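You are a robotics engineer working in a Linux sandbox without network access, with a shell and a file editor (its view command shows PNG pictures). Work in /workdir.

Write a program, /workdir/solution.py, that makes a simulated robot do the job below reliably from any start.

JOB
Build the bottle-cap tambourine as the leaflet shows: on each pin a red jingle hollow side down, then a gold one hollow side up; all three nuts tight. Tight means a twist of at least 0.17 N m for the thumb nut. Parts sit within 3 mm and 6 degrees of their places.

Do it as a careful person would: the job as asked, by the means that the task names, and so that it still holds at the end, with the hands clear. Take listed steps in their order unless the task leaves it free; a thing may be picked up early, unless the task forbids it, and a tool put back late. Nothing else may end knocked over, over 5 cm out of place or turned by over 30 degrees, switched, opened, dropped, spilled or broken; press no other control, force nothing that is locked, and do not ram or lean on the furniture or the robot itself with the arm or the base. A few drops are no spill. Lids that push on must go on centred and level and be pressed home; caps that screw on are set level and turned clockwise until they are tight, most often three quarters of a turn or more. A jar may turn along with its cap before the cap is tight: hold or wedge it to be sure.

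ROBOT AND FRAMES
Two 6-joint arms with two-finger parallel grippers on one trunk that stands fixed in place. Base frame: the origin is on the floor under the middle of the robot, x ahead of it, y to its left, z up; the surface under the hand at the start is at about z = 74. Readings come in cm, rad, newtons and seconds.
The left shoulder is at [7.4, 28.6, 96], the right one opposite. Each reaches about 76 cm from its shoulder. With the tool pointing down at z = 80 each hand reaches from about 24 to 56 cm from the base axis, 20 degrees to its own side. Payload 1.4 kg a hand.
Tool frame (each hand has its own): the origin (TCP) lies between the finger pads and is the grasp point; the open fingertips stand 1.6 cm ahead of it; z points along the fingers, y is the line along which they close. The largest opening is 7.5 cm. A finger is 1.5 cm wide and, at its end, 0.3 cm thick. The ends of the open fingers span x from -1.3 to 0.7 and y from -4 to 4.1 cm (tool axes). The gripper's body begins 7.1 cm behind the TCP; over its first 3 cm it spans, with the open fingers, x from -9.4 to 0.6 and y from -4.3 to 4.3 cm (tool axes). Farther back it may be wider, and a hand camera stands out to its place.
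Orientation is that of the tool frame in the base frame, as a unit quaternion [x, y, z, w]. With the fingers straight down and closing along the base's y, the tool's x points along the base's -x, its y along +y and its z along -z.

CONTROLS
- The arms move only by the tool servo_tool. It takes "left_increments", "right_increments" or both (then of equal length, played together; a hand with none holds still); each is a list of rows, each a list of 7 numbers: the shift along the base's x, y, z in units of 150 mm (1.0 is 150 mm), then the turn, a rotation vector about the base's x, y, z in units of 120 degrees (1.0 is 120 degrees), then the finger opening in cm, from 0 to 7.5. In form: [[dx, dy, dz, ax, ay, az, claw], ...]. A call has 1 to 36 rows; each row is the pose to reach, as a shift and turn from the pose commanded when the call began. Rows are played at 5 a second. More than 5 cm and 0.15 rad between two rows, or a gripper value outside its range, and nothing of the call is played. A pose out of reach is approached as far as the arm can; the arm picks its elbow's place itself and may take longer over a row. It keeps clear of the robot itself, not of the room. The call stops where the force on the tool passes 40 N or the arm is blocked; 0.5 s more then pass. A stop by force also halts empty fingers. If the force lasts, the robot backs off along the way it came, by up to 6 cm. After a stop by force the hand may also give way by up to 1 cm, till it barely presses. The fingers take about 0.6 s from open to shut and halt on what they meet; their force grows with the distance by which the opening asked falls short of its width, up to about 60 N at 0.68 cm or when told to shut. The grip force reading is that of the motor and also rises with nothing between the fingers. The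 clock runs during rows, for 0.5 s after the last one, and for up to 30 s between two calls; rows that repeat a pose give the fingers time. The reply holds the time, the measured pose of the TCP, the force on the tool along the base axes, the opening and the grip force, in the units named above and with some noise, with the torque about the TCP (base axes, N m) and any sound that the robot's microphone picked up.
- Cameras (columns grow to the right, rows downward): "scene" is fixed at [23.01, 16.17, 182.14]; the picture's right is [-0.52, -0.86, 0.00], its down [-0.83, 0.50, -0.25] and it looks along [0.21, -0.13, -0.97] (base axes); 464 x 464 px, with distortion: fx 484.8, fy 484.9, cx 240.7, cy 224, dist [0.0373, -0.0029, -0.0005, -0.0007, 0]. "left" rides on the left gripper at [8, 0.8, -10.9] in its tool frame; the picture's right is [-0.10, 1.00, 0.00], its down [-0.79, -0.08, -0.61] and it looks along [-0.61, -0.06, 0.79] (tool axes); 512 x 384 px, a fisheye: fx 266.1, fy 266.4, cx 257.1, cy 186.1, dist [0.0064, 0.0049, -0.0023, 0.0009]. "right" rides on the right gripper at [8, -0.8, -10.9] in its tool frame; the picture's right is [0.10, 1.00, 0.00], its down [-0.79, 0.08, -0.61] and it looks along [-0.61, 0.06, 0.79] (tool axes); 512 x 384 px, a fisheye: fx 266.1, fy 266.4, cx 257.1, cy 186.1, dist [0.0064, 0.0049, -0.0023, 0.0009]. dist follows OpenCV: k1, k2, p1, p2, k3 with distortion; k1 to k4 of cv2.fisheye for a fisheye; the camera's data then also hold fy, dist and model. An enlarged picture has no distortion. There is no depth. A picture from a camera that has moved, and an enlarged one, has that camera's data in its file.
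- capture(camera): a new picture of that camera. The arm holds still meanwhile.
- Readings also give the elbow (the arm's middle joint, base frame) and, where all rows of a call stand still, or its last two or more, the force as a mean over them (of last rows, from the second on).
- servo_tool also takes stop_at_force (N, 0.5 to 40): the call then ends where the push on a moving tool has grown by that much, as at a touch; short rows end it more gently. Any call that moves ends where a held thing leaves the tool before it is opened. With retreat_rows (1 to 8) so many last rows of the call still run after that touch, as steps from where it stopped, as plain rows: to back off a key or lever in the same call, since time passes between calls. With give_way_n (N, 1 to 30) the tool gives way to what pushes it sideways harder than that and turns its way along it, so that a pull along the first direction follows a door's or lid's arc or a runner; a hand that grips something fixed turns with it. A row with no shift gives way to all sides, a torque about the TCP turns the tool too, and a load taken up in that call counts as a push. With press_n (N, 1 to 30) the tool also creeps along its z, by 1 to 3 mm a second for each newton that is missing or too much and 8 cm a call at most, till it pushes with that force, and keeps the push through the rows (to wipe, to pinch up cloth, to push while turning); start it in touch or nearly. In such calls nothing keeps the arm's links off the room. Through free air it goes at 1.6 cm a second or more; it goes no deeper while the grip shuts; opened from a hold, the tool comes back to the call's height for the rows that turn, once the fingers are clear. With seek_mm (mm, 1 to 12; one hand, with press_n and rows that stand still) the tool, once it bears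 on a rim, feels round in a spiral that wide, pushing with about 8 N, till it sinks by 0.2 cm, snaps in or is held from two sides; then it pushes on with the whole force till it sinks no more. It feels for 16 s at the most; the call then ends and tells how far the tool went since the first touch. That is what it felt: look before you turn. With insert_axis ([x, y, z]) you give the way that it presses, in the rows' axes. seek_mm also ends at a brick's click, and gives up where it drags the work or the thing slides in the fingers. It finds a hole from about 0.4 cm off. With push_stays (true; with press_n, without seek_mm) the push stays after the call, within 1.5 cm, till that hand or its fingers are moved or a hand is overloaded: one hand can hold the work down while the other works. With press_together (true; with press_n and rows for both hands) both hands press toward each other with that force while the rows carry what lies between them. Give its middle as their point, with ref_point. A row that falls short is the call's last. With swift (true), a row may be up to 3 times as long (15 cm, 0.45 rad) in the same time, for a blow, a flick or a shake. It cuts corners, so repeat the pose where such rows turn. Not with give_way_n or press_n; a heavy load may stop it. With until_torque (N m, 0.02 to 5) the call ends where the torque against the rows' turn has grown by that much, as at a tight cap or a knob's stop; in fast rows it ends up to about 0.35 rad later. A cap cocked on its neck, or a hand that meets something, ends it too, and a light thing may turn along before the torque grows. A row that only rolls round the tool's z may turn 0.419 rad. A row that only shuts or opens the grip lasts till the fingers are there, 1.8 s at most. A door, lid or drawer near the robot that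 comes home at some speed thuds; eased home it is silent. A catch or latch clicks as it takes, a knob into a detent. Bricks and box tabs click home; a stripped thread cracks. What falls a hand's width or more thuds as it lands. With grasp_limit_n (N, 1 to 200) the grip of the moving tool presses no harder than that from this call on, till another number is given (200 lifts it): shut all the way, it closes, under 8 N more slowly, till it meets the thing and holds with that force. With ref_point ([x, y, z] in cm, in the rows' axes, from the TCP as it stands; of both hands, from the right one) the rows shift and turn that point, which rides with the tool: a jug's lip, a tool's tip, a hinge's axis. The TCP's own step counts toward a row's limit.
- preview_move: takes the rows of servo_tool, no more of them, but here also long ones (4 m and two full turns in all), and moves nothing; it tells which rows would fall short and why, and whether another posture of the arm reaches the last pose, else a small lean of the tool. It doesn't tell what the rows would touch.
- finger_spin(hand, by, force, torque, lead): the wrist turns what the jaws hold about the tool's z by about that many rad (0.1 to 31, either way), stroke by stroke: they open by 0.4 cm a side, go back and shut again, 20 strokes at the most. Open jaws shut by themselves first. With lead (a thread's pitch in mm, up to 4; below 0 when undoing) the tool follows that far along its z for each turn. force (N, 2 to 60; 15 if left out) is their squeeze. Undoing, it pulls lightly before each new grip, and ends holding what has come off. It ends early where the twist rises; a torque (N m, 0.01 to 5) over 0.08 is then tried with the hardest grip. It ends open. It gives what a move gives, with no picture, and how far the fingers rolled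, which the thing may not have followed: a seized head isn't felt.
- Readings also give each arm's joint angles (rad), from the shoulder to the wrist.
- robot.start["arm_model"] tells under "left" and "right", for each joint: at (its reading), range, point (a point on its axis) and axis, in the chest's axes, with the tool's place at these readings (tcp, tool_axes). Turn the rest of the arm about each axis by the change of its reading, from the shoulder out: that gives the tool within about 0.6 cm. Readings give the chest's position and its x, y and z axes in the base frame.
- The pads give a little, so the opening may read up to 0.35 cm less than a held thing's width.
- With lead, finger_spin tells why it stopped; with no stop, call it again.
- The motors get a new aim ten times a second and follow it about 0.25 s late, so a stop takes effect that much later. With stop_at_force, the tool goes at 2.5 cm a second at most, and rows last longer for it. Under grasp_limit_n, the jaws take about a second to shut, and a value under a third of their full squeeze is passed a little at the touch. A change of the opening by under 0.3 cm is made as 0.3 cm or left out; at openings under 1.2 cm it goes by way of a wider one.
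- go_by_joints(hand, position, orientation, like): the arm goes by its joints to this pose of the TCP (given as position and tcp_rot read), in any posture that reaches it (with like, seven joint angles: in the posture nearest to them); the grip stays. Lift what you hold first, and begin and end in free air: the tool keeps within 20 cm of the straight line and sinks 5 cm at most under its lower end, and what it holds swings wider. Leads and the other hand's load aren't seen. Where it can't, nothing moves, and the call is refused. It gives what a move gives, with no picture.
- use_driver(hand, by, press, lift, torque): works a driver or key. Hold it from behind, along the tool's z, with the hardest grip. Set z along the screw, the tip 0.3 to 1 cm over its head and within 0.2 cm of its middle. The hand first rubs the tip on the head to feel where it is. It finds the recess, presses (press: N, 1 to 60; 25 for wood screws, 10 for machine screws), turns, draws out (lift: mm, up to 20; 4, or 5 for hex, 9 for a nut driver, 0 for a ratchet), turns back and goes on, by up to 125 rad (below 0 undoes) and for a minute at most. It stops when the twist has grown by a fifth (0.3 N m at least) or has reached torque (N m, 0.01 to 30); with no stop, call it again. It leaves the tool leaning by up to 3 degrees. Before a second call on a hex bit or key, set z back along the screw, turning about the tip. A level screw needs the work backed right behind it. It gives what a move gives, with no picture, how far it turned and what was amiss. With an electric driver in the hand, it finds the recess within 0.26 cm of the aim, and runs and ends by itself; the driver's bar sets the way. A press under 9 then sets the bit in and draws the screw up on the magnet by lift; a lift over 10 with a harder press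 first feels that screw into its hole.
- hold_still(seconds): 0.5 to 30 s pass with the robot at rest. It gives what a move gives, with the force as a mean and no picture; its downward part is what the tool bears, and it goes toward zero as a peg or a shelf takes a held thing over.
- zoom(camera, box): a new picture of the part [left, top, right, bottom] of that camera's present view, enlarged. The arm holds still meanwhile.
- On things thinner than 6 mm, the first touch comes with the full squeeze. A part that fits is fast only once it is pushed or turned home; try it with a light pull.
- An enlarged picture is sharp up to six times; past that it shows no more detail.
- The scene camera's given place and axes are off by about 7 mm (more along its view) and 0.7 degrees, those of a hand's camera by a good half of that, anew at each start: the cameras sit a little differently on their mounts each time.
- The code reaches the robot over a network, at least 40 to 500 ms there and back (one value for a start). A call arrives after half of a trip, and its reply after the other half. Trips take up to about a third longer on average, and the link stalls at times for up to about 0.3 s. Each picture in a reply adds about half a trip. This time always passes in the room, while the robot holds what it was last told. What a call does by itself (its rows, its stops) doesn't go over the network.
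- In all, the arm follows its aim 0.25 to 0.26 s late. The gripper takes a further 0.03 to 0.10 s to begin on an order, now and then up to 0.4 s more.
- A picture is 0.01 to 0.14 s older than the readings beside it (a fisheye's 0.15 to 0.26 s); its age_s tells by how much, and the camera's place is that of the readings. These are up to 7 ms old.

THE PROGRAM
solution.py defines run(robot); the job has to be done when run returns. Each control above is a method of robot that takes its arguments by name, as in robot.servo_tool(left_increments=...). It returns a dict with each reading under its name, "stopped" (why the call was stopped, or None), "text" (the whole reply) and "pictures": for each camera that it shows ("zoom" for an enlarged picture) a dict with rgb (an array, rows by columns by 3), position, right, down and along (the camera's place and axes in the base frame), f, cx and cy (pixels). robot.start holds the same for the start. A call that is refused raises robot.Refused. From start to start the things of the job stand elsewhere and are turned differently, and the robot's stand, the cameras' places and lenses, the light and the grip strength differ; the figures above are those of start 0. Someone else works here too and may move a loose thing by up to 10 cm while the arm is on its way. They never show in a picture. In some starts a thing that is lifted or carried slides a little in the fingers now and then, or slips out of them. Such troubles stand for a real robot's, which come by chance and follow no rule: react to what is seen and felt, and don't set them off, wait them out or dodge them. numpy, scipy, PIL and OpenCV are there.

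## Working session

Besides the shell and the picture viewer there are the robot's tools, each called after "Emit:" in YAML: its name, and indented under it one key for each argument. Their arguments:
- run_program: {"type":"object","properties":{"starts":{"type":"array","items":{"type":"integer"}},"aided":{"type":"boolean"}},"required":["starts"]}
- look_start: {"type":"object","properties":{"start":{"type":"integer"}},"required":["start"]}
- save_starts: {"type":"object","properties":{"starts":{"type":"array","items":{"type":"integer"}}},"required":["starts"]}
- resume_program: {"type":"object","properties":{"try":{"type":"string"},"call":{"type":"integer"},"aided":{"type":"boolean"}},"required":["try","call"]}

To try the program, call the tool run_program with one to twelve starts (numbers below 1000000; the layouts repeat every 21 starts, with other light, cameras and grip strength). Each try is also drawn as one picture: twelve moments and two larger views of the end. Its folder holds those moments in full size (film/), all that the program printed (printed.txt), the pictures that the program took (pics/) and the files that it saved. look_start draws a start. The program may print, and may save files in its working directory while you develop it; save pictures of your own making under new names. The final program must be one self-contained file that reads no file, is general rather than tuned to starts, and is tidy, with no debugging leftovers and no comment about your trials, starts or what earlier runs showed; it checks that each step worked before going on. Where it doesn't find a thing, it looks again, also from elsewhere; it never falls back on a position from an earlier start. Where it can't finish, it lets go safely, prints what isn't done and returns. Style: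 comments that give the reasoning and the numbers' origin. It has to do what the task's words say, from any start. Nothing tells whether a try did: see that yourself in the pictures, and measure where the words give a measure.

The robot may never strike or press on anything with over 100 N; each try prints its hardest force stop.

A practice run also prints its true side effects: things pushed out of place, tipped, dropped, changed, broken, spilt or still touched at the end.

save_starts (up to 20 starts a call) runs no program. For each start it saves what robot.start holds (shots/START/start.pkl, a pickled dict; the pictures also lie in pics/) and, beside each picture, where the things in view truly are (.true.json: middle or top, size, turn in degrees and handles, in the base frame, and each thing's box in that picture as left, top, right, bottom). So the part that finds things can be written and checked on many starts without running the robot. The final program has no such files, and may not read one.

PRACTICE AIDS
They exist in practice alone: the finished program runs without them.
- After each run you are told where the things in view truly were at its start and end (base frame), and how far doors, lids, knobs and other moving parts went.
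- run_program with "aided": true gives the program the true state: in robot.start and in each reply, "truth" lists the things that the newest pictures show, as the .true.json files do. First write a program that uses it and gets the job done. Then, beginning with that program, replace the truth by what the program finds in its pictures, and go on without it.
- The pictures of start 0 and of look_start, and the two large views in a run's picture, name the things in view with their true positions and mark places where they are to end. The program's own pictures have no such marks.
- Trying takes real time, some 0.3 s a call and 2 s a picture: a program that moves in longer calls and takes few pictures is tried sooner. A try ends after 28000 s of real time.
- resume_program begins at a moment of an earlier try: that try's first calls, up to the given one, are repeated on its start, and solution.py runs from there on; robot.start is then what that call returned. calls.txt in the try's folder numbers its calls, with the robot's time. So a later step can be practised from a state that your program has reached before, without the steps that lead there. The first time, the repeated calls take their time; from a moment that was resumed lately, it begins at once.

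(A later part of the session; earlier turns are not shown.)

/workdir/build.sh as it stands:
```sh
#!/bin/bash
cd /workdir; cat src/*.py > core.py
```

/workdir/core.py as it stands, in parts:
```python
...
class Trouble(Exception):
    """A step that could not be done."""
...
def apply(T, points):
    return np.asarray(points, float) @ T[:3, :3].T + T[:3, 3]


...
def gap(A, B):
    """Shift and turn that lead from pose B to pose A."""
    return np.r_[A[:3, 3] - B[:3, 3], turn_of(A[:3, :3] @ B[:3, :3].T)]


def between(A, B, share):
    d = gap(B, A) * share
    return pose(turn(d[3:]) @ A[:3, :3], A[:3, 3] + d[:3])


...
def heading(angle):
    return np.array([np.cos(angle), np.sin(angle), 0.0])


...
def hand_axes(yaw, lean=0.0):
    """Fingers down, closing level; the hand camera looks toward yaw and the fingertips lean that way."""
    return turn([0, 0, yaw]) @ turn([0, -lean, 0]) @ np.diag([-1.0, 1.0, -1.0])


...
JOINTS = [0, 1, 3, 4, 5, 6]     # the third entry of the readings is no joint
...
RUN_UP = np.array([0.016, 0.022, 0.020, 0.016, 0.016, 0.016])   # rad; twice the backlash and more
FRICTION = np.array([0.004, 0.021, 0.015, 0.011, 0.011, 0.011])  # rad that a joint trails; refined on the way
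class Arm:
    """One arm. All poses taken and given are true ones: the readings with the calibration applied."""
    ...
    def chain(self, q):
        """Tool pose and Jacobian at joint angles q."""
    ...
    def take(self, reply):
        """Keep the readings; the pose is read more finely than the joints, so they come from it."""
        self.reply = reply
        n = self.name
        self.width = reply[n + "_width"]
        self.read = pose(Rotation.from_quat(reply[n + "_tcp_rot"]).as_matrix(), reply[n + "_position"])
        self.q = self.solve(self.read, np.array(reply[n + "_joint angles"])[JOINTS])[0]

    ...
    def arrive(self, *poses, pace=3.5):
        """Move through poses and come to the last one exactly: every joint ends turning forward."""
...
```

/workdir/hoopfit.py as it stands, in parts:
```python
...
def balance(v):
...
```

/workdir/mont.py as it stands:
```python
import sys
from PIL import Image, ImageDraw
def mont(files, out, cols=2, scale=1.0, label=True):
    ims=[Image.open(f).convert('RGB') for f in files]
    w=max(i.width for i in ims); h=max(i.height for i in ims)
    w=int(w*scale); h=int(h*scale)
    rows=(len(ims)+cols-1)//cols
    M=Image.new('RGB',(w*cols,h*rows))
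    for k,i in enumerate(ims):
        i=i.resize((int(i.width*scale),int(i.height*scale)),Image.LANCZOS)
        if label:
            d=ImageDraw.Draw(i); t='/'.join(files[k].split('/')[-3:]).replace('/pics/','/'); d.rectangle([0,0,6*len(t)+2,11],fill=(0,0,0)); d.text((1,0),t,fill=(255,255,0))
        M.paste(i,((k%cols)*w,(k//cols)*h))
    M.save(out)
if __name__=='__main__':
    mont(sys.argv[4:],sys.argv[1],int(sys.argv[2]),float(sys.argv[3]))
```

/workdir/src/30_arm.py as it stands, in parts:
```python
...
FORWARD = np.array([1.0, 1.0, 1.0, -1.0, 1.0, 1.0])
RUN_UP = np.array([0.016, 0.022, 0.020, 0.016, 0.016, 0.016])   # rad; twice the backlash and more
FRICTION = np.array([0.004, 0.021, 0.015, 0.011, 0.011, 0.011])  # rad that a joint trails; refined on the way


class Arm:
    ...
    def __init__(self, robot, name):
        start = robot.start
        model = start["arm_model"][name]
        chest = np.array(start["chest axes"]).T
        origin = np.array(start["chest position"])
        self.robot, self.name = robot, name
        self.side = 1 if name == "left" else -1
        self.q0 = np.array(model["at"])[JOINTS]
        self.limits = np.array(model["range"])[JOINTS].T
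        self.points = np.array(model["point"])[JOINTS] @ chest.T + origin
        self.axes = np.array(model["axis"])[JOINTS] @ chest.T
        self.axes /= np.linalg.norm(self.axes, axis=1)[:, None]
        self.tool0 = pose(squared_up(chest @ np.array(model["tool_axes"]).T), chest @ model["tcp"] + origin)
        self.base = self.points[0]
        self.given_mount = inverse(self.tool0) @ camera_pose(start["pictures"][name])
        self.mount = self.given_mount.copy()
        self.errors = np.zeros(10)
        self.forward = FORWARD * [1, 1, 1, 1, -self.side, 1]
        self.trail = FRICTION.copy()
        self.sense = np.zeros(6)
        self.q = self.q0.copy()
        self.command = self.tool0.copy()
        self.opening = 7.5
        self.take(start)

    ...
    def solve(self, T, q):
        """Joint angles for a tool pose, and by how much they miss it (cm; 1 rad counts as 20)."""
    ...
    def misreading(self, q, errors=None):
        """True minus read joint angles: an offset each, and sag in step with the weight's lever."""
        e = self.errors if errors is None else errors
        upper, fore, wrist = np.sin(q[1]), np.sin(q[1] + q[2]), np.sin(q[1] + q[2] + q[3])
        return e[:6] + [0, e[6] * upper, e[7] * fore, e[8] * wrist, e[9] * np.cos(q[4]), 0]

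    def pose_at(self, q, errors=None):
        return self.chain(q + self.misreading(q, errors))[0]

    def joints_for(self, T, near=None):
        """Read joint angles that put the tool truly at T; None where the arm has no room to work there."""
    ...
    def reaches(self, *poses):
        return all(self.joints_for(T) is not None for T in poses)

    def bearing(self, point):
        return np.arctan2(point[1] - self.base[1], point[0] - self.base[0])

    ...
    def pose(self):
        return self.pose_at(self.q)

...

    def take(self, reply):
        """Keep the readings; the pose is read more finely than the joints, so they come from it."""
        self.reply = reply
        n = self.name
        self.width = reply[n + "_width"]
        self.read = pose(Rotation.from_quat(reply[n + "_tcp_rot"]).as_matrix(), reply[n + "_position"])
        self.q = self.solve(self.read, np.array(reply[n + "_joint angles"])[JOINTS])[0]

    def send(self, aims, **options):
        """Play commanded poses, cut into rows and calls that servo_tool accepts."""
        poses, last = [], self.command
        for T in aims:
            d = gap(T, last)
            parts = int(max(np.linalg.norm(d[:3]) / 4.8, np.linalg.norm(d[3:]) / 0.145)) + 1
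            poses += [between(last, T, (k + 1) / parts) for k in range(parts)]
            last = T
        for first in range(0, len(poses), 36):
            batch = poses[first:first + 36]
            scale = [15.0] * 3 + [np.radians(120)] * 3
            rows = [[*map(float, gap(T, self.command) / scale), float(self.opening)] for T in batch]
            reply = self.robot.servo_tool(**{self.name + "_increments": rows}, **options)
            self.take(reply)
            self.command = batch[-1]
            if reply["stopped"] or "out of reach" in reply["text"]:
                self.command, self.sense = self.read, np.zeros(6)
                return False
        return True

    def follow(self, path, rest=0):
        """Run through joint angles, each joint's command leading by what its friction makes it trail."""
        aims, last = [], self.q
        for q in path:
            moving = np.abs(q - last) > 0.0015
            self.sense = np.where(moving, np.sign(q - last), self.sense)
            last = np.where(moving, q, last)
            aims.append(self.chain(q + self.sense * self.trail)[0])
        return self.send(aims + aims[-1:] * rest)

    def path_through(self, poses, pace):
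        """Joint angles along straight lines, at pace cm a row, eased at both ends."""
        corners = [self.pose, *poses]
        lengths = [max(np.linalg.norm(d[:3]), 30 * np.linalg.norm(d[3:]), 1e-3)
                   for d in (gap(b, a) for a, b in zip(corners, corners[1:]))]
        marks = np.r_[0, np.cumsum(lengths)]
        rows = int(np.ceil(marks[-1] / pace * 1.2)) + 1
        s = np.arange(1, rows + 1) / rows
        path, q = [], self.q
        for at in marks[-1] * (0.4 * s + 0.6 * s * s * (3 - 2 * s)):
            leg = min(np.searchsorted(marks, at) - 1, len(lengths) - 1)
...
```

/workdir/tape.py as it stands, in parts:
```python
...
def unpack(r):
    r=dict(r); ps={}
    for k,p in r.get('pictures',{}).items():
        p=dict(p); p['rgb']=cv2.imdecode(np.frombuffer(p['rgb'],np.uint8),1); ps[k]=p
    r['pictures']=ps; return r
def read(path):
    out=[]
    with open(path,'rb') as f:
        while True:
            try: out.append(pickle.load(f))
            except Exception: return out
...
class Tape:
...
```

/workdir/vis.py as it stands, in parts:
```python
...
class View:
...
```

```bash
cd /workdir; cat > tmp/t5b.py <<'E'
import sys; sys.path.insert(0,'/workdir')
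from core import *
from tape import *
np.set_printoptions(precision=1,suppress=True,linewidth=220)
st=sys.argv[1]
tp=read(f'runs/006_start{st}/tape.pkl')
class Rb: start=unpack(tp[0][2])
a=Arm(Rb,'right')
n=0
for name,kw,r in tp[1:]:
    if name!='servo_tool': continue
    a.take(r); qj=np.array(r['right_joint angles'])[JOINTS]
    n+=1
    if n<12 or n>50 and n<58: print('%5.1f'%r['t'],list(kw)[0][:4],r['right_position'],r['right_tcp_rot'],r['right_joint angles'],(a.q-qj)*1e3,gap(a.read,a.chain(qj)[0])*[10,10,10,1e3,1e3,1e3])
print(tp[5][2]['text'])
E
python tmp/t5b.py 8
```

```text
  4.3 left [31.21, -11.3, 98.3] [-0.006, 1.0, 0.007, 0.0] [0.559, 0.295, 0.0, 1.473, 1.365, 1.559, 0.546] [ 0.2  0.1 -0.   1.2 -0.   1.2] [-0.3 -0.1  0.  -0.7  1.2 -1. ]
  8.2 righ [31.88, -36.03, 91.71] [-0.148, 0.989, 0.002, -0.005] [-0.157, 0.162, 0.0, 1.901, 1.087, 1.569, -0.454] [0.6 1.8 0.  0.6 1.1 0.5] [-0.2  0.  -0.4 -0.7  2.6  0.1]
 12.4 righ [42.64, -13.26, 84.14] [-0.071, 0.982, 0.013, 0.172] [0.438, 0.466, 0.0, 1.81, 0.532, 1.667, 0.279] [ 1.3  0.1 -0.5  0.7  1.7 -0.6] [-0.1  0.2  0.1 -1.8 -0.4  1.3]
 13.6 righ [42.61, -13.13, 84.14] [-0.07, 0.982, 0.009, 0.173] [0.445, 0.466, 0.0, 1.81, 0.532, 1.679, 0.284] [ 1.2  2.  -3.4  3.4  0.4  1.6] [-0.   0.5  0.  -0.7  1.7 -0.5]
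 14.8 righ [42.69, -13.11, 84.13] [-0.07, 0.982, 0.01, 0.175] [0.445, 0.466, 0.0, 1.81, 0.529, 1.679, 0.284] [ 0.6  1.6 -1.6  0.5 -0.3  0.9] [ 0.1  0.4 -0.2  0.3  0.6 -0.2]
 16.1 righ [42.68, -13.11, 84.11] [-0.07, 0.982, 0.01, 0.175] [0.445, 0.468, 0.0, 1.81, 0.529, 1.679, 0.286] [ 0.7 -0.4 -0.8 -0.3 -0.2 -1. ] [ 0.2  0.4  0.4  0.5 -1.3  1.7]
 17.6 righ [42.62, -13.13, 83.55] [-0.069, 0.982, 0.01, 0.176] [0.447, 0.475, 0.0, 1.826, 0.504, 1.681, 0.286] [-0.9 -1.1 -1.   1.  -1.   1.2] [ 0.3  0.   0.7  1.8 -0.6 -1.6]
 19.4 righ [42.7, -13.13, 82.02] [-0.071, 0.982, 0.009, 0.176] [0.447, 0.506, 0.0, 1.845, 0.454, 1.682, 0.283] [-0.8 -0.6  0.3 -0.3 -0.9  0. ] [ 0.1 -0.1  0.2  1.  -0.2 -0.5]
 20.7 righ [42.33, -13.0, 82.36] [-0.072, 0.983, 0.011, 0.168] [0.449, 0.499, 0.0, 1.838, 0.482, 1.672, 0.286] [ 0.2  0.5 -1.7  0.6  0.5  0.3] [ 0.4  0.2  0.2 -0.  -0.7 -0.3]
 22.5 righ [42.52, -13.27, 85.28] [-0.066, 0.983, 0.009, 0.17] [0.443, 0.449, 0.0, 1.784, 0.583, 1.679, 0.293] [-0.4 -0.1  0.4 -0.4 -1.5 -2. ] [-0.1  0.  -0.1  0.7  0.4  2. ]
 25.9 righ [48.83, -29.4, 84.25] [-0.114, 0.99, 0.008, 0.082] [0.023, 0.703, 0.0, 1.407, 0.869, 1.541, -0.202] [ 0.1  1.6 -1.9  0.9 -1.  -1.7] [ 0.2  0.1 -0.2  0.7  0.5  2. ]
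 90.7 left [31.91, -36.08, 94.07] [-0.149, 0.989, -0.001, 0.001] [-0.157, 0.134, 0.0, 1.838, 1.168, 1.571, -0.456] [ 0.6  0.4 -0.6 -0.7  1.2  0.5] [ 0.3 -0.1  0.  -1.3 -0.6  0.1]
 93.5 left [31.92, -36.09, 94.09] [-0.149, 0.989, -0.001, 0.001] [-0.157, 0.134, 0.0, 1.836, 1.168, 1.571, -0.456] [0.3 0.7 0.3 0.2 1.2 0.2] [-0.1 -0.1 -0.2 -1.   1.3  0.1]
 94.7 left [31.94, -36.11, 94.11] [-0.149, 0.989, -0.001, 0.002] [-0.157, 0.134, 0.0, 1.836, 1.168, 1.571, -0.456] [-0.6 -0.3  0.3 -0.7  0.6 -0.7] [ 0.1 -0.3 -0.  -0.7 -0.6  0.1]
 95.9 left [31.95, -36.12, 94.12] [-0.149, 0.989, -0.001, 0.002] [-0.157, 0.134, 0.0, 1.836, 1.168, 1.571, -0.456] [-0.8  0.1 -0.5 -0.3  0.6 -0.9] [ 0.2 -0.4  0.1 -0.7 -0.6  0.1]
 97.1 left [31.96, -36.12, 94.13] [-0.149, 0.989, -0.001, 0.002] [-0.157, 0.134, 0.0, 1.836, 1.168, 1.571, -0.456] [-0.8  0.4 -1.3  0.2  0.6 -0.9] [ 0.3 -0.4  0.2 -0.7 -0.6  0.1]
 98.5 left [31.96, -36.13, 94.14] [-0.149, 0.989, -0.001, 0.002] [-0.157, 0.134, 0.0, 1.834, 1.168, 1.571, -0.457] [-1.1  0.4  0.3  0.6  0.6 -0.2] [-0.3 -0.4 -0.1 -0.4  1.3 -0.9]
100.1 left [31.97, -36.14, 94.15] [-0.149, 0.989, -0.002, 0.002] [-0.159, 0.134, 0.0, 1.834, 1.168, 1.571, -0.457] [1.7 0.2 0.2 0.3 2.5 0.6] [-0.1  0.1 -0.  -2.3  1.   1.1]
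t: 12.4
left_position: [31.89, 35.95, 91.75]
left_tcp_rot: [0.149, 0.989, 0.0, -0.004]
left_force: [0.0, 0.8, 2.6]
left_torque: [0.05, 0.07, -0.06]
left_width: 7.49
left_grip_force: 0.2
left_joint angles: [-0.154, 0.161, 0.0, 1.904, 1.086, 1.571, -0.452]
left_elbow: [12.12, 30.88, 122.09]
right_position: [42.64, -13.26, 84.14]
right_tcp_rot: [-0.071, 0.982, 0.013, 0.172]
right_force: [-0.3, -1.1, 3.1]
right_torque: [0.01, 0.06, 0.1]
right_width: 7.49
right_grip_force: 0.0
right_joint angles: [0.438, 0.466, 0.0, 1.81, 0.532, 1.667, 0.279]
right_elbow: [18.6, -24.11, 119.6]
right joints allow a turn about the tool's z of: [1.745, -2.443]
chest position: [0.0, -0.01, 95.99]
chest axes: [[1.0, 0.0, 0.0], [0.0, 1.0, 0.0], [0.0, 0.0, 1.0]]
```

```bash
cd /workdir; cat > tmp/t5c.py <<'E'
import sys; sys.path.insert(0,'/workdir')
from core import *
from tape import *
np.set_printoptions(precision=2,suppress=True,linewidth=220)
Q=[];G=[]
for st in (8,13):
  tp=read(f'runs/006_start{st}/tape.pkl')
  class Rb: start=unpack(tp[0][2])
  for h in ('left','right'):
    a=Arm(Rb,h); q=[];g=[]
    for name,kw,r in tp[1:]:
        if name!='servo_tool': continue
        a.take(r); qj=np.array(r[h+'_joint angles'])[JOINTS]; q.append(qj); g.append(gap(a.read,a.chain(qj)[0])*[10,10,10,1e3,1e3,1e3])
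    q=np.array(q); g=np.array(g); print(st,h,g.mean(0),g.std(0))
    steps=np.arange(0.00105,0.004,1e-7)
    for j in range(6):
        u=np.unique(q[:,j]); s=np.abs(np.exp(2j*np.pi*u[None]/steps[:,None]).mean(1)); k=s.argmax(); print('  ',j,len(u),'%.7f %.2f'%(steps[k],s[k]),end=';')
    print()
print({k:v for k,v in tp[2][2]['pictures']['zoom'].items() if k!='rgb'})
E
python tmp/t5c.py
```

```text
8 left [-0.02  0.07  0.1   0.07  0.07 -0.79] [0.27 0.23 0.23 0.93 1.3  1.4 ]
   0 21 0.0016670 0.48;   1 41 0.0023436 0.57;   2 44 0.0023413 0.58;   3 37 0.0023425 0.53;   4 25 0.0010589 0.48;   5 27 0.0017448 0.63;
8 right [ 0.15  0.17  0.18  0.02 -0.35  0.8 ] [0.24 0.27 0.23 0.91 1.08 1.25]
   0 28 0.0018309 0.57;   1 38 0.0023413 0.60;   2 43 0.0017453 0.55;   3 41 0.0023412 0.54;   4 28 0.0023426 0.62;   5 34 0.0023429 0.57;
13 left [ 0.02 -0.1  -0.11 -0.17  0.1   0.33] [0.23 0.23 0.21 1.   1.12 0.86]
   0 25 0.0017451 0.55;   1 42 0.0023418 0.59;   2 43 0.0023418 0.63;   3 39 0.0023433 0.55;   4 22 0.0017403 0.60;   5 29 0.0023681 0.58;
13 right [-0.03 -0.02 -0.16  0.11  0.33  0.  ] [0.23 0.22 0.23 0.98 1.09 0.95]
   0 26 0.0017456 0.52;   1 45 0.0023416 0.51;   2 40 0.0017462 0.66;   3 40 0.0023415 0.56;   4 25 0.0023417 0.60;   5 31 0.0023419 0.60;
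{'position': array([ 24.61,  39.11, 102.75]), 'right': array([ 0.38,  0.92, -0.  ]), 'down': array([ 0.74, -0.31,  0.6 ]), 'along': array([ 0.55, -0.23, -0.8 ]), 'f': 634.4, 'cx': 259.0, 'cy': 313.4, 'age_s': 0.162}
```

```bash
cd /workdir; python - <<'E'
import re
s=open('src/30_arm.py').read()
old=s[s.index('    def take(self, reply):'):s.index('    def send(self')]
new='''    def take(self, reply):
        """Keep the readings. Joints (0.1 degree steps) and pose (0.1 mm, 1 mrad) are merged by their precision."""
        self.reply = reply
        n = self.name
        self.width = reply[n + "_width"]
        self.read = pose(Rotation.from_quat(reply[n + "_tcp_rot"]).as_matrix(), reply[n + "_position"])
        q = np.radians(np.round(np.degrees(reply[n + "_joint angles"]), 1))[JOINTS]
        at, J = self.chain(q)
        weights = 1 / np.array([0.01, 0.01, 0.01, 0.001, 0.001, 0.001])
        J = J * weights[:, None]
        self.q = q + np.linalg.solve(J.T @ J + np.eye(6) / 0.0005 ** 2, J.T @ (gap(self.read, at) * weights))

'''
open('src/30_arm.py','w').write(s.replace(old,new))
E
./build.sh; python tmp/t5.py 8 | head -26
```

```text
  8.2 16 dcmd [-708.6 -118.6  439.   287.6   23.3 -989.3] dq [ -715.6  -131.7   427.8   278.2    10.6 -1000.2] lag [ 7.  13.1 11.2  9.4 12.7 10.8]
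 12.4 17 dcmd [599.1 305.7 -91.7 560.  103.6 738. ] dq [595.4 302.9 -91.4 555.   97.9 732.8] lag [10.7 16.  10.9 14.4 18.5 16.1]
 13.6  3 dcmd [ 2.9 -0.   0.   4.9  3.4  4. ] dq [ 7.3  0.3 -0.3  0.1 11.7  5.8] lag [ 6.2 15.7 11.2 19.2 10.1 14.3]
 14.8  3 dcmd [-0.   3.8  0.  -1.1  7.7 -0. ] dq [-0.3  0.4  0.1  3.7  0.  -0.1] lag [ 6.5 19.1 11.  14.4 17.8 14.4]
 16.1  3 dcmd [-0.  -0.8  0.   2.5 -1.2 -0. ] dq [ 0.1  0.9 -0.2 -0.1  0.1  1.4] lag [ 6.5 17.5 11.3 17.1 16.5 13. ]
 17.6  4 dcmd [ 2.3 12.2 14.3 24.4 -1.4  0.8] dq [ 1.   6.5 15.7 24.2  1.8  0.5] lag [ 7.8 23.2  9.8 17.3 13.3 13.3]
 19.4  6 dcmd [  0.   28.3  24.1  52.3  -0.  -29.7] dq [ 0.2 31.8 19.6 50.5  1.6 -3.6] lag [  7.6  19.7  14.3  19.2  11.7 -12.7]
 20.7  3 dcmd [ -0.  -50.3 -38.9 -61.5 -30.4  29.7] dq [  2.2  -6.8  -7.5 -27.6 -10.3   3.3] lag [  5.4 -23.7 -17.1 -14.8  -8.4  13.6]
 22.5  6 dcmd [ -17.2  -50.3  -56.  -106.3   30.4    0. ] dq [  -5.7  -49.9  -53.3 -101.5    6.9    6.6] lag [ -6.1 -24.1 -19.9 -19.6  15.1   7. ]
 25.9 14 dcmd [-407.6  299.9 -345.4 -254.1 -140.2 -488.6] dq [-419.9  254.7 -377.6 -285.8 -138.1 -495.5] lag [ 6.2 21.1 12.4 12.  13.  13.9]
 27.1  3 dcmd [-0.   3.1  1.8  0.   4.9  0.8] dq [0.1 0.5 5.5 1.  0.5 1.8] lag [ 6.1 23.7  8.6 11.1 17.4 12.9]
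 28.3  3 dcmd [-0.  -4.9  0.   7.7  5.9 -0. ] dq [ 0.4  0.7 -0.2  2.2 11.7  5.4] lag [ 5.8 18.   8.8 16.6 11.7  7.5]
 29.5  3 dcmd [1.8 2.  0.  3.  0.  7.3] dq [ 1.4  3.2  2.4 11.2  2.   5.2] lag [ 6.2 16.8  6.3  8.4  9.7  9.6]
 30.9  4 dcmd [ 1.1 13.1 20.6 28.3  4.8  5.1] dq [ 1.   7.6 18.1 20.8  1.8  5.1] lag [ 6.3 22.3  8.8 16.  12.7  9.6]
 32.5  5 dcmd [  0.   21.5  26.   47.5  -0.  -29.7] dq [ 2.2 25.5 22.5 48.7  7.  -3.2] lag [  4.2  18.3  12.3  14.9   5.7 -16.9]
 33.9  4 dcmd [-14.1 -52.2 -43.2 -57.9 -28.4  -0. ] dq [ -3.4  -3.3 -15.9 -31.3 -12.2  -8.7] lag [ -6.5 -30.5 -15.  -11.7 -10.4  -8.2]
 35.7  6 dcmd [  0.  -36.9 -61.4 -98.3  28.4  29.7] dq [ -0.2 -36.2 -62.  -97.9   8.4  13.9] lag [ -6.3 -31.3 -14.3 -12.2   9.5   7.6]
 38.9 13 dcmd [ 385.9 -429.2  799.1  478.7   87.6  411.9] dq [ 373.8 -475.2  773.   453.4   83.8  408.5] lag [ 5.7 14.6 11.8 13.1 13.3 11. ]
 41.1  8 dcmd [-1.1 -3.2 -0.4  0.7 -0.8 -2.9] dq [-4.4 -5.1  1.2  0.6 -2.8 -5.6] lag [ 9.  16.6 10.2 13.2 15.3 13.7]
 42.3  3 dcmd [-0.2  1.9  0.   4.1  0.  -0.2] dq [1.4 3.1 0.4 4.8 0.9 0.4] lag [ 7.4 15.4  9.8 12.5 14.4 13.1]
 43.5  3 dcmd [7.7 2.  0.  3.2 2.6 7.2] dq [ 8.3  1.9 -0.4  1.9  3.6 10.3] lag [ 6.8 15.5 10.2 13.8 13.4 10. ]
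 44.9  4 dcmd [ 1.4 18.8 14.9 31.2  0.9  3.4] dq [ 0.9 17.5 14.7 31.1  0.3  0.1] lag [ 7.3 16.9 10.5 13.9 14.  13.3]
 46.5  5 dcmd [ 0.  35.9 25.7 61.5 -0.  -0. ] dq [-0.1 34.9 25.8 59.4  1.8  1.7] lag [ 7.4 17.8 10.3 16.  12.2 11.6]
 47.9  4 dcmd [ -0.  -56.2 -39.4 -68.  -28.5 -27.2] dq [  0.7 -17.4 -10.4 -31.4  -3.8  -5.5] lag [  6.7 -21.  -18.7 -20.6 -12.5 -10.2]
 49.6  5 dcmd [   0.   -63.7  -59.1 -122.8   28.5   27.2] dq [  -0.7  -67.7  -54.2 -123.8    2.     7.4] lag [  7.4 -17.1 -23.5 -19.6  14.    9.7]
 52.8 13 dcmd [-302.   480.1 -674.9 -286.6 -102.2 -339.3] dq [-302.6  444.4 -712.  -317.8 -103.  -340.6] lag [ 8.  18.6 13.6 11.6 14.7 10.9]
```

```bash
cd /workdir; cat > solution.py <<'E'
import sys; sys.path.insert(0,'/workdir')
from core import *
from tape import Tape
np.set_printoptions(precision=1,suppress=True,linewidth=200)
def run(robot):
    robot=Tape(robot)
    A=Arm(robot,'right')
    T=pose(hand_axes(0.5,0.2),[42,-12,86])
    A.arrive(T); f=A.forward
    c=A.solve(A.command,A.q)[0]
    def go(rows):
        A.send([A.chain(q)[0] for q in rows]); return (rows[-1]-A.q)*f*1e3
    back=f*(RUN_UP+2*FRICTION)
    for name,sh in (('jump',[1,1,0]),('ramp',[1,1,.35,.2,.1,.04,0,0]),('slow',[1,1,.35,.3,.25,.2,.15,.1,.05,0,0])):
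        for k in range(5):
            cc=c+f*0.0015*(k>=3)*(k-2)
            l=go([cc-back*s for s in sh]); print(name,l,(A.chain(A.q)[0][:3,3]-A.chain(cc-f*FRICTION)[0][:3,3])*10)
    print('stairs')
    for k in range(16):
        c=c+f*0.002; print(go([c]))
    print('rest')
    for k in range(3): print(go([c]*3))
E
```

```text
(no output)
```

Emit:
run_program:
  starts: [7]

```text
start 7: the program ran to its end; ended at 53 s after 35 calls; force stops 0; side effects: none; picture: runs/007_start7/film.png
truly, at the start (base frame, cm): pinned hoop middle [43.4, -4.0, 76.6], turned 0.0 degrees; teal hoop middle [36.8, 26.0, 75.9], turned -90.0 degrees; red jingle middle [39.0, -27.0, 76.5], turned -101.0 degrees; gold jingle middle [44.5, -28.1, 77.0], turned -101.0 degrees; red jingle middle [38.0, -32.1, 76.5], turned -78.0 degrees; gold jingle middle [43.5, -33.2, 77.0], turned -78.0 degrees; red jingle middle [37.0, -37.2, 76.5], turned -55.0 degrees; gold jingle middle [42.5, -38.3, 77.0], turned -55.0 degrees; red jingle middle [35.9, -42.3, 76.5], turned -32.0 degrees; gold jingle middle [41.4, -43.4, 77.0], turned -32.0 degrees; red jingle middle [34.9, -47.4, 76.5], turned -9.0 degrees; gold jingle middle [40.4, -48.5, 77.0], turned -9.0 degrees; spacer bead middle [27.3, 3.1, 75.1], turned 46.0 degrees; spacer bead middle [25.3, 11.1, 75.1], turned -53.0 degrees; spacer bead middle [21.1, 8.1, 75.1], turned -74.0 degrees; thumb nut middle [28.3, -15.2, 74.4], turned -66.0 degrees
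truly, at the end (base frame, cm): pinned hoop middle [43.4, -4.0, 76.6], turned 0.0 degrees; teal hoop middle [36.8, 26.0, 75.9], turned -90.0 degrees; red jingle middle [39.0, -27.0, 76.5], turned -101.0 degrees; gold jingle middle [44.5, -28.1, 77.0], turned -101.0 degrees; red jingle middle [38.0, -32.1, 76.5], turned -78.0 degrees; gold jingle middle [43.5, -33.2, 77.0], turned -78.0 degrees; red jingle middle [37.0, -37.2, 76.5], turned -55.0 degrees; gold jingle middle [42.5, -38.3, 77.0], turned -55.0 degrees; red jingle middle [35.9, -42.3, 76.5], turned -32.0 degrees; gold jingle middle [41.4, -43.4, 77.0], turned -32.0 degrees; red jingle middle [34.9, -47.4, 76.5], turned -9.0 degrees; gold jingle middle [40.4, -48.5, 77.0], turned -9.0 degrees; spacer bead middle [27.3, 3.1, 75.1], turned 46.0 degrees; spacer bead middle [25.3, 11.1, 75.1], turned -53.0 degrees; spacer bead middle [21.1, 8.1, 75.1], turned -74.0 degrees; thumb nut middle [28.3, -15.2, 74.4], turned -66.0 degrees
jump [ 7.8 27.9  9.7 12.4 14.9 16.4] [-0.7 -1.6  1.3]
jump [ 7.9 27.9 11.6 10.7 14.7 14.6] [ 0.2 -1.1  1.8]
jump [ 6.9 24.5 11.5  5.6 15.7 13.1] [ 0.7 -0.2  0.5]
jump [ 7.4 22.4 17.2 13.5 14.1 13. ] [ 0.7 -0.7  1.1]
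jump [ 8.8 24.8  6.2 10.3 15.9 16.3] [-1.5 -2.2 -0.7]
ramp [ 5.9 26.8  2.7  4.2 11.1  9.7] [-1.3 -1.4 -0.8]
ramp [ 5.8 16.2  7.6  7.7 11.1 11.4] [-1.6 -1.6 -3.6]
ramp [ 5.4 23.1  4.9  2.  11.4 11. ] [-0.6 -0.8 -1.6]
ramp [ 7.3 17.6 13.4 10.6 14.4 11.1] [-0.4 -1.  -1.7]
ramp [ 7.3 22.5  9.1  8.8  8.8 11.1] [-0.3 -2.1 -0.9]
slow [ 4.6 21.7  9.9  9.3  7.1  7.7] [-0.7 -1.2 -1. ]
slow [ 8.  18.9 11.3  9.3 12.4 14.8] [-0.2 -1.8 -1.7]
slow [ 7.9 24.9  7.1  8.6  9.4 13.4] [-0.6 -2.4 -0.4]
slow [ 7.5 23.5  3.4  3.3 10.6 14.5] [-0.7 -2.2 -1.8]
slow [ 8.8 22.9  9.6  6.9 10.7 14.2] [ 0.4 -2.2 -0.6]
stairs
[ 7.5 20.2  8.5  6.1  9.5 11.2]
[ 8.9 22.1 10.4  8.  11.1 11.8]
[11.  23.7 10.8  8.  13.  13.8]
[ 7.5 25.6  3.7  5.1 10.1  8.8]
[ 9.1 19.   5.5  5.5 12.1 10.6]
[10.7 20.9  6.5  5.2 14.2 11.1]
[ 6.6 18.5  8.9  7.2 10.5 13. ]
[ 8.3 20.3 10.8  9.1 12.6 15.3]
[ 8.  20.6 10.6  9.8 10.1 11.7]
[ 8.7 22.1 11.2  9.6 10.1 10.4]
[10.2 22.3 11.4  8.1 12.3 12.2]
[ 9.4 23.3  4.9  5.  14.2 12.3]
[ 8.1 21.6  6.9  5.3 10.8 12.7]
[ 7.5 19.5  8.5  7.1  9.4  7.8]
[ 8.2 21.5  7.9  6.1 11.5  8.1]
[ 6.9 20.3  8.9  6.2 10.  10. ]
rest
[ 6.1 19.9  8.8  6.1 10.2 10.2]
[ 5.5 19.8  8.5  6.2  9.8 10.2]
[ 5.2 19.7  8.4  6.2  9.6 10.1]
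```

```bash
cd /workdir; python - <<'E'
s=open('src/30_arm.py').read()
s=s.replace("""RUN_UP = np.array([0.016, 0.022, 0.020, 0.016, 0.016, 0.016])   # rad; twice the backlash and more
FRICTION = np.array([0.004, 0.021, 0.015, 0.011, 0.011, 0.011])  # rad that a joint trails; refined on the way
""","""RUN_UP = np.array([0.016, 0.022, 0.020, 0.016, 0.016, 0.016])   # rad; twice the backlash and more
FRICTION = np.array([0.007, 0.022, 0.013, 0.013, 0.012, 0.012])  # rad that a joint trails; refined on the way
""")
s=s.replace("""        self.trail = FRICTION.copy()
""","""        self.trail = np.array([FRICTION, FRICTION])     # when turning down, when turning up
""")
s=s.replace("""        self.command = self.tool0.copy()
""","""        self.command = self.tool0.copy()
        self.lost = False
""")
i=s.index('    def send(self')
s=s[:i]+'''    def send(self, aims, **options):
        """Play commanded poses, cut into rows and calls that servo_tool accepts."""
        poses, last = [], self.command
        for T in aims:
            d = gap(T, last)
            parts = int(max(np.linalg.norm(d[:3]) / 4.8, np.linalg.norm(d[3:]) / 0.145)) + 1
            poses += [between(last, T, (k + 1) / parts) for k in range(parts)]
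            last = T
        for first in range(0, len(poses), 36):
            batch = poses[first:first + 36]
            scale = [15.0] * 3 + [np.radians(120)] * 3
            rows = [[*map(float, gap(T, self.command) / scale), float(self.opening)] for T in batch]
            reply = self.robot.servo_tool(**{self.name + "_increments": rows}, **options)
            self.take(reply)
            self.command = batch[-1]
            if reply["stopped"] or "out of reach" in reply["text"]:
                self.lose_track()
                return False
        return True

    def lose_track(self):
        """The robot has changed the commanded pose on its own; the reading is the best guess for it."""
        self.command, self.sense, self.lost = self.read, np.zeros(6), True

    def regain_track(self):
        """In free air: go_by_joints takes an absolute pose, after which the command is known again."""
        if self.lost:
            T = self.read
            self.take(self.robot.go_by_joints(hand=self.name, position=T[:3, 3].tolist(),
                                              orientation=Rotation.from_matrix(T[:3, :3]).as_quat().tolist(),
                                              like=list(self.reply[self.name + "_joint angles"])))
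            self.command, self.sense, self.lost = T, np.zeros(6), False

    @staticmethod
    def load(q):
        """The shoulder's friction grows with the weight's lever."""
        return np.array([1, 0.6 + 0.6 * np.sin(q[1]), 1, 1, 1, 1])

    def lead(self, q):
        return self.sense * self.load(q) * np.where(self.sense > 0, self.trail[1], self.trail[0])

    def follow(self, path, rest=0, free=True):
        """Run through joint angles, each joint's command leading by what its friction makes it trail."""
        aims, last, run = [], self.q, np.zeros(6)
        for q in path:
            moving = np.abs(q - last) > 0.003
            sense = np.where(moving, np.sign(q - last), self.sense)
            run = np.where(sense == self.sense, run, 0) + np.abs(q - last) * moving
            self.sense, last = sense, np.where(moving, q, last)
            aims.append(self.chain(q + self.lead(q))[0])
        if not self.send(aims + aims[-1:] * rest):
            return False
        if free and not self.lost:
            short = np.clip((path[-1] - self.q) * self.sense, -0.012, 0.012) * (run > 0.012)
            self.trail[(self.sense > 0).astype(int), range(6)] += 0.35 * short
        return True

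    def path_through(self, poses, pace):
        """Joint angles along straight lines, at pace cm a row, eased at both ends."""
        corners = [self.pose, *poses]
        lengths = [max(np.linalg.norm(d[:3]), 30 * np.linalg.norm(d[3:]), 1e-3)
                   for d in (gap(b, a) for a, b in zip(corners, corners[1:]))]
        marks = np.r_[0, np.cumsum(lengths)]
        rows = int(np.ceil(marks[-1] / pace * 1.2)) + 1
        s = np.arange(1, rows + 1) / rows
        path, q = [], self.q
        for at in marks[-1] * (0.4 * s + 0.6 * s * s * (3 - 2 * s)):
            leg = min(np.searchsorted(marks, at) - 1, len(lengths) - 1)
            T = between(corners[leg], corners[leg + 1], (at - marks[leg]) / lengths[leg])
            true = self.solve(T, q + self.misreading(q))[0]
            q = true - self.misreading(true - self.misreading(q))
            q = np.clip(q, self.limits[0] + [0.03, 0.03, 0.2, 0.03, 0.03, 0.03], self.limits[1] - 0.03)
            path.append(q)
        return path

    def move(self, *poses, pace=3.5, free=True):
        return self.follow(self.path_through(poses, pace), free=free)

    def arrive(self, *poses, pace=3.5):
        """Move through poses and come to the last one with every joint turning forward."""
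        goal = self.joints_for(poses[-1])
        if goal is None:
            raise Trouble("the %s arm cannot reach %s" % (self.name, np.round(poses[-1][:3, 3], 1)))
        behind = goal - self.forward * RUN_UP
        path = self.path_through([*poses[:-1], self.pose_at(behind)], pace)
        return self.follow(path + [behind + (goal - behind) * s for s in (0, 0.35, 0.65, 0.85, 1)], rest=1)

    def creep(self, T, point, within=0.035):
        """Bring a point (tool frame) over its place in pose T, in small forward joint steps.

        The joints stick and slip, so each step is read back; what one joint overshoots, its opposite takes up.
        """
        weights = np.array([1, 1, 0.15, 3, 3, 1.5])
        for _ in range(14):
            at, J = self.chain(self.q + self.misreading(self.q))
            miss = np.r_[apply(T, point) - apply(at, point), gap(T, at)[3:]]
            if np.hypot(*miss[:2]) < within:
                return True
            J[:3] += np.cross(J[3:].T, at[:3, :3] @ point).T
            steps = nnls(np.vstack([J * self.forward * weights[:, None], 4 * np.eye(6)]), np.r_[miss * weights, np.zeros(6)])[0]
            if np.any(self.sense != self.forward) or np.hypot(*miss[:2]) > 0.45:
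                self.arrive(T)
                continue
            held = (self.solve(self.command, self.q)[0] - self.q) * self.forward
            usual = self.lead(self.q) * self.forward
            lead = np.where(steps > 0.0006, np.maximum(held + 0.0015, usual + 0.7 * steps), np.minimum(held, 0.85 * usual))
            self.send([self.chain(self.q + self.forward * lead)[0]])
        return False

    def fingers(self, opening, rows=1, **options):
        self.opening = opening
        return self.send([self.command] * rows, **options)

'''
open('src/30_arm.py','w').write(s)
E
./build.sh
cat > solution.py <<'E'
import sys; sys.path.insert(0,'/workdir')
from core import *
from tape import Tape
np.set_printoptions(precision=2,suppress=True,linewidth=200)
def polar(A,r,inward,z,lean,roll=0):
    b=-A.side*inward
    return pose(hand_axes(b+roll,lean),np.r_[(A.base+r*heading(b))[:2],z])
def view_of(A,point,yaw,lean,distance):
    R=hand_axes(yaw,lean); ray=R@[-np.sin(0.33),0,np.cos(0.33)]
    return pose(R,point-distance*ray-R@A.mount[:3,3])
def run(robot):
    hoop=np.array([t for t in robot.start['truth'] if t['name']=='pinned hoop'][0]['centre']); hoop[2]=74.9
    robot=Tape(robot)
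    R=Arm(robot,'right'); L=Arm(robot,'left')
    for A in (L,R):
        A.arrive(polar(A,24,-0.5,95,0)); robot.capture(camera=A.name)
    for A in (L,R):
        for r,b,lean in ((38,-0.35,0.5),(38,0.25,0.5),(28,0.6,0.0)):
            A.arrive(polar(A,r,b,95,lean)); robot.capture(camera=A.name)
            if b==-0.35: robot.zoom(camera=A.name,box=[160,70,352,262])
        b=A.bearing(hoop); n=0
        for opts in ([(0,l,31) for l in (0.05,.15,.25,.35)],[(r,l,28) for r in (.9,.7,.5) for l in (.35,.5)],[(0,.65,27)],[(-r,l,28) for r in (.9,.7,.5) for l in (.35,.5)]):
            for roll,lean,d in opts:
                T=view_of(A,hoop,b-A.side*roll,lean,d)
                if A.reaches(T):
                    A.arrive(T); robot.zoom(camera=A.name,box=[126,0,386,260]); n+=1; break
        A.move(polar(A,24,-0.5,95,0))
        if n<4: print(A.name,n)
E
```

```text
(no output)
```

Emit:
run_program:
  starts: [14,16]
  aided: true

```text
start 14: the program ran to its end; ended at 63 s after 32 calls; force stops 0; side effects: none; picture: runs/008_start14/film.png
truly, at the start (base frame, cm): pinned hoop middle [60.2, 6.4, 76.6], turned 36.0 degrees; teal hoop middle [63.0, 34.7, 75.9], turned -81.0 degrees; red jingle middle [47.3, -13.3, 76.5], turned -87.0 degrees; gold jingle middle [52.9, -13.0, 77.0], turned -87.0 degrees; red jingle middle [47.6, -18.5, 76.5], turned -64.0 degrees; gold jingle middle [53.2, -18.2, 77.0], turned -64.0 degrees; red jingle middle [47.8, -23.7, 76.5], turned -41.0 degrees; gold jingle middle [53.4, -23.4, 77.0], turned -41.0 degrees; red jingle middle [48.1, -28.9, 76.5], turned -18.0 degrees; gold jingle middle [53.7, -28.6, 77.0], turned -18.0 degrees; red jingle middle [48.4, -34.1, 76.5], turned 5.0 degrees; gold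 jingle middle [53.9, -33.8, 77.0], turned 5.0 degrees; spacer bead middle [47.4, 25.2, 75.1], turned -162.0 degrees; spacer bead middle [40.2, 45.3, 75.1], turned 80.0 degrees; spacer bead middle [40.8, 18.8, 75.1], turned 120.0 degrees; thumb nut middle [62.8, -40.3, 74.4], turned -172.0 degrees
truly, at the end (base frame, cm): pinned hoop middle [60.2, 6.4, 76.6], turned 36.0 degrees; teal hoop middle [63.0, 34.7, 75.9], turned -81.0 degrees; red jingle middle [47.3, -13.3, 76.5], turned -87.0 degrees; gold jingle middle [52.9, -13.0, 77.0], turned -87.0 degrees; red jingle middle [47.6, -18.5, 76.5], turned -64.0 degrees; gold jingle middle [53.2, -18.2, 77.0], turned -64.0 degrees; red jingle middle [47.8, -23.7, 76.5], turned -41.0 degrees; gold jingle middle [53.4, -23.4, 77.0], turned -41.0 degrees; red jingle middle [48.1, -28.9, 76.5], turned -18.0 degrees; gold jingle middle [53.7, -28.6, 77.0], turned -18.0 degrees; red jingle middle [48.4, -34.1, 76.5], turned 5.0 degrees; gold jingle middle [53.9, -33.8, 77.0], turned 5.0 degrees; spacer bead middle [47.4, 25.2, 75.1], turned -162.0 degrees; spacer bead middle [40.2, 45.3, 75.1], turned 80.0 degrees; spacer bead middle [40.8, 18.8, 75.1], turned 120.0 degrees; thumb nut middle [62.8, -40.3, 74.4], turned -172.0 degrees
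right 2

start 16: the program ran to its end; ended at 69 s after 36 calls; force stops 0; side effects: none; picture: runs/008_start16/film.png
truly, at the start (base frame, cm): pinned hoop middle [52.6, -11.0, 76.6], turned -80.0 degrees; teal hoop middle [65.0, 21.1, 75.9], turned -98.0 degrees; red jingle middle [46.2, -31.3, 76.5], turned -95.0 degrees; gold jingle middle [51.7, -31.7, 77.0], turned -95.0 degrees; red jingle middle [45.7, -36.5, 76.5], turned -72.0 degrees; gold jingle middle [51.3, -36.9, 77.0], turned -72.0 degrees; red jingle middle [45.3, -41.7, 76.5], turned -49.0 degrees; gold jingle middle [50.9, -42.1, 77.0], turned -49.0 degrees; red jingle middle [44.9, -46.8, 76.5], turned -26.0 degrees; gold jingle middle [50.5, -47.3, 77.0], turned -26.0 degrees; red jingle middle [44.5, -52.0, 76.5], turned -3.0 degrees; gold jingle middle [50.0, -52.5, 77.0], turned -3.0 degrees; spacer bead middle [49.2, 12.0, 75.1], turned 8.0 degrees; spacer bead middle [56.6, 4.6, 75.1], turned 17.0 degrees; spacer bead middle [39.0, 30.6, 75.1], turned -43.0 degrees; thumb nut middle [71.6, -53.1, 74.4], turned 56.0 degrees
truly, at the end (base frame, cm): pinned hoop middle [52.6, -11.0, 76.6], turned -80.0 degrees; teal hoop middle [65.0, 21.1, 75.9], turned -98.0 degrees; red jingle middle [46.2, -31.3, 76.5], turned -95.0 degrees; gold jingle middle [51.7, -31.7, 77.0], turned -95.0 degrees; red jingle middle [45.7, -36.5, 76.5], turned -72.0 degrees; gold jingle middle [51.3, -36.9, 77.0], turned -72.0 degrees; red jingle middle [45.3, -41.7, 76.5], turned -49.0 degrees; gold jingle middle [50.9, -42.1, 77.0], turned -49.0 degrees; red jingle middle [44.9, -46.8, 76.5], turned -26.0 degrees; gold jingle middle [50.5, -47.3, 77.0], turned -26.0 degrees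; red jingle middle [44.5, -52.0, 76.5], turned -3.0 degrees; gold jingle middle [50.0, -52.5, 77.0], turned -3.0 degrees; spacer bead middle [49.2, 12.0, 75.1], turned 8.0 degrees; spacer bead middle [56.6, 4.6, 75.1], turned 17.0 degrees; spacer bead middle [39.0, 30.6, 75.1], turned -43.0 degrees; thumb nut middle [71.6, -53.1, 74.4], turned 56.0 degrees
```

```bash
cd /workdir; python mont.py tmp/m.png 4 0.62 $(ls runs/008_start16/pics/*_left.png runs/008_start16/pics/*_right.png | grep -v /000_) $(ls runs/008_start16/pics/*zoom.png | sed -n '2,5p')
```

```text
(no output)
```

View /workdir/tmp/m.png

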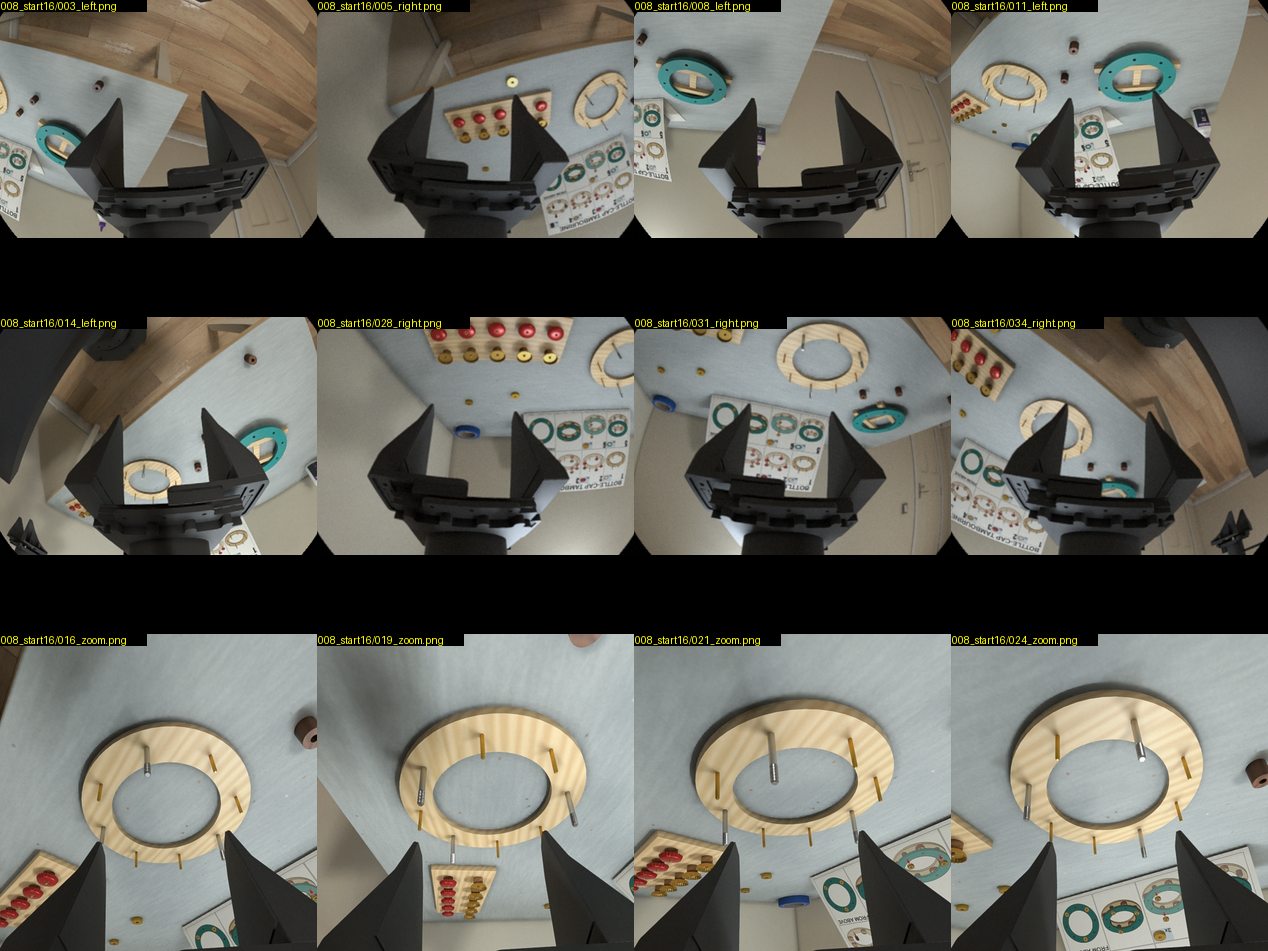

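```bash
cd /workdir; cat > tmp/t6.py <<'E'
import sys; sys.path.insert(0,'/workdir')
from hoopfit import *
import glob
np.set_printoptions(precision=2,suppress=True,linewidth=220)
for st in (16,):
    for f in sorted(glob.glob(f'runs/008_start{st}/pics/*.png')):
        if 'scene' in f: continue
        v=View(load(f)); balance(v); print(f[-14:],v.grey,np.median(v.rgb[-30:,230:280].reshape(-1,3),0),end=' | ')
print()
for st in range(20):
    for c in ('left','right'):
        v=View(load(f'shots/{st}/pics/000_{c}.png')); balance(v); print(st,c[0],v.grey.round(),end=' ')
E
python tmp/t6.py; python mont.py tmp/m.png 4 0.6 $(ls runs/004_start0/pics/*zoom.png | head -12)
```

```text
s/000_left.png [159.2  166.14 163.27] [24. 23. 20.] | /000_right.png [111.18 106.78  95.96] [22. 20. 18.] | s/003_left.png [145.5  151.52 148.7 ] [32. 31. 29.] | /005_right.png [134.96 140.98 141.47] [29. 28. 28.] | s/008_left.png [146.9  152.75 149.67] [22. 20. 17.] | s/009_zoom.png [138.4  143.79 140.27] [141. 135. 116.] | s/011_left.png [151.93 158.67 156.09] [21. 19. 16.] | s/014_left.png [163.42 170.09 167.08] [26. 25. 21.] | s/016_zoom.png [150.45 158.38 156.55] [143. 150. 148.] | s/019_zoom.png [155.69 163.67 161.31] [168. 165. 148.] | s/021_zoom.png [154.03 162.42 160.84] [147. 143. 127.] | s/024_zoom.png [161.44 170.16 168.73] [191. 191. 182.] | /028_right.png [137.95 144.55 145.  ] [25. 24. 22.] | s/029_zoom.png [140.17 147.31 147.53] [130. 124. 108.] | /031_right.png [136.1  143.17 144.43] [20. 19. 17.] | /034_right.png [129.4  135.51 137.04] [25. 24. 22.] | s/036_zoom.png [145.64 153.45 155.29] [146. 154. 154.] | s/039_zoom.png [134.35 141.31 142.47] [90. 81. 68.] | s/041_zoom.png [140.49 148.14 150.03] [133. 130. 116.] | s/044_zoom.png [145.92 153.84 155.7 ] [168. 168. 164.] | 
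0 l [154. 159. 159.] 0 r [129. 130. 131.] 1 l [160. 158. 150.] 1 r [149. 145. 137.] 2 l [168. 180. 187.] 2 r [180. 188. 189.] 3 l [179. 176. 169.] 3 r [163. 158. 151.] 4 l [188. 186. 176.] 4 r [168. 169. 163.] 5 l [159. 158. 151.] 5 r [148. 143. 132.] 6 l [157. 160. 153.] 6 r [152. 152. 142.] 7 l [180. 177. 172.] 7 r [144. 144. 142.] 8 l [173. 170. 163.] 8 r [157. 157. 152.] 9 l [178. 177. 173.] 9 r [157. 171. 176.] 10 l [134. 141. 137.] 10 r [126. 127. 121.] 11 l [181. 172. 160.] 11 r [163. 166. 157.] 12 l [176. 169. 160.] 12 r [165. 161. 155.] 13 l [155. 157. 154.] 13 r [150. 158. 159.] 14 l [147. 154. 159.] 14 r [159. 163. 167.] 15 l [164. 162. 148.] 15 r [133. 139. 132.] 16 l [159. 166. 163.] 16 r [111. 107.  96.] 17 l [156. 157. 148.] 17 r [167. 165. 155.] 18 l [182. 173. 167.] 18 r [147. 144. 141.] 19 l [181. 189. 186.] 19 r [152. 150. 141.] 
```

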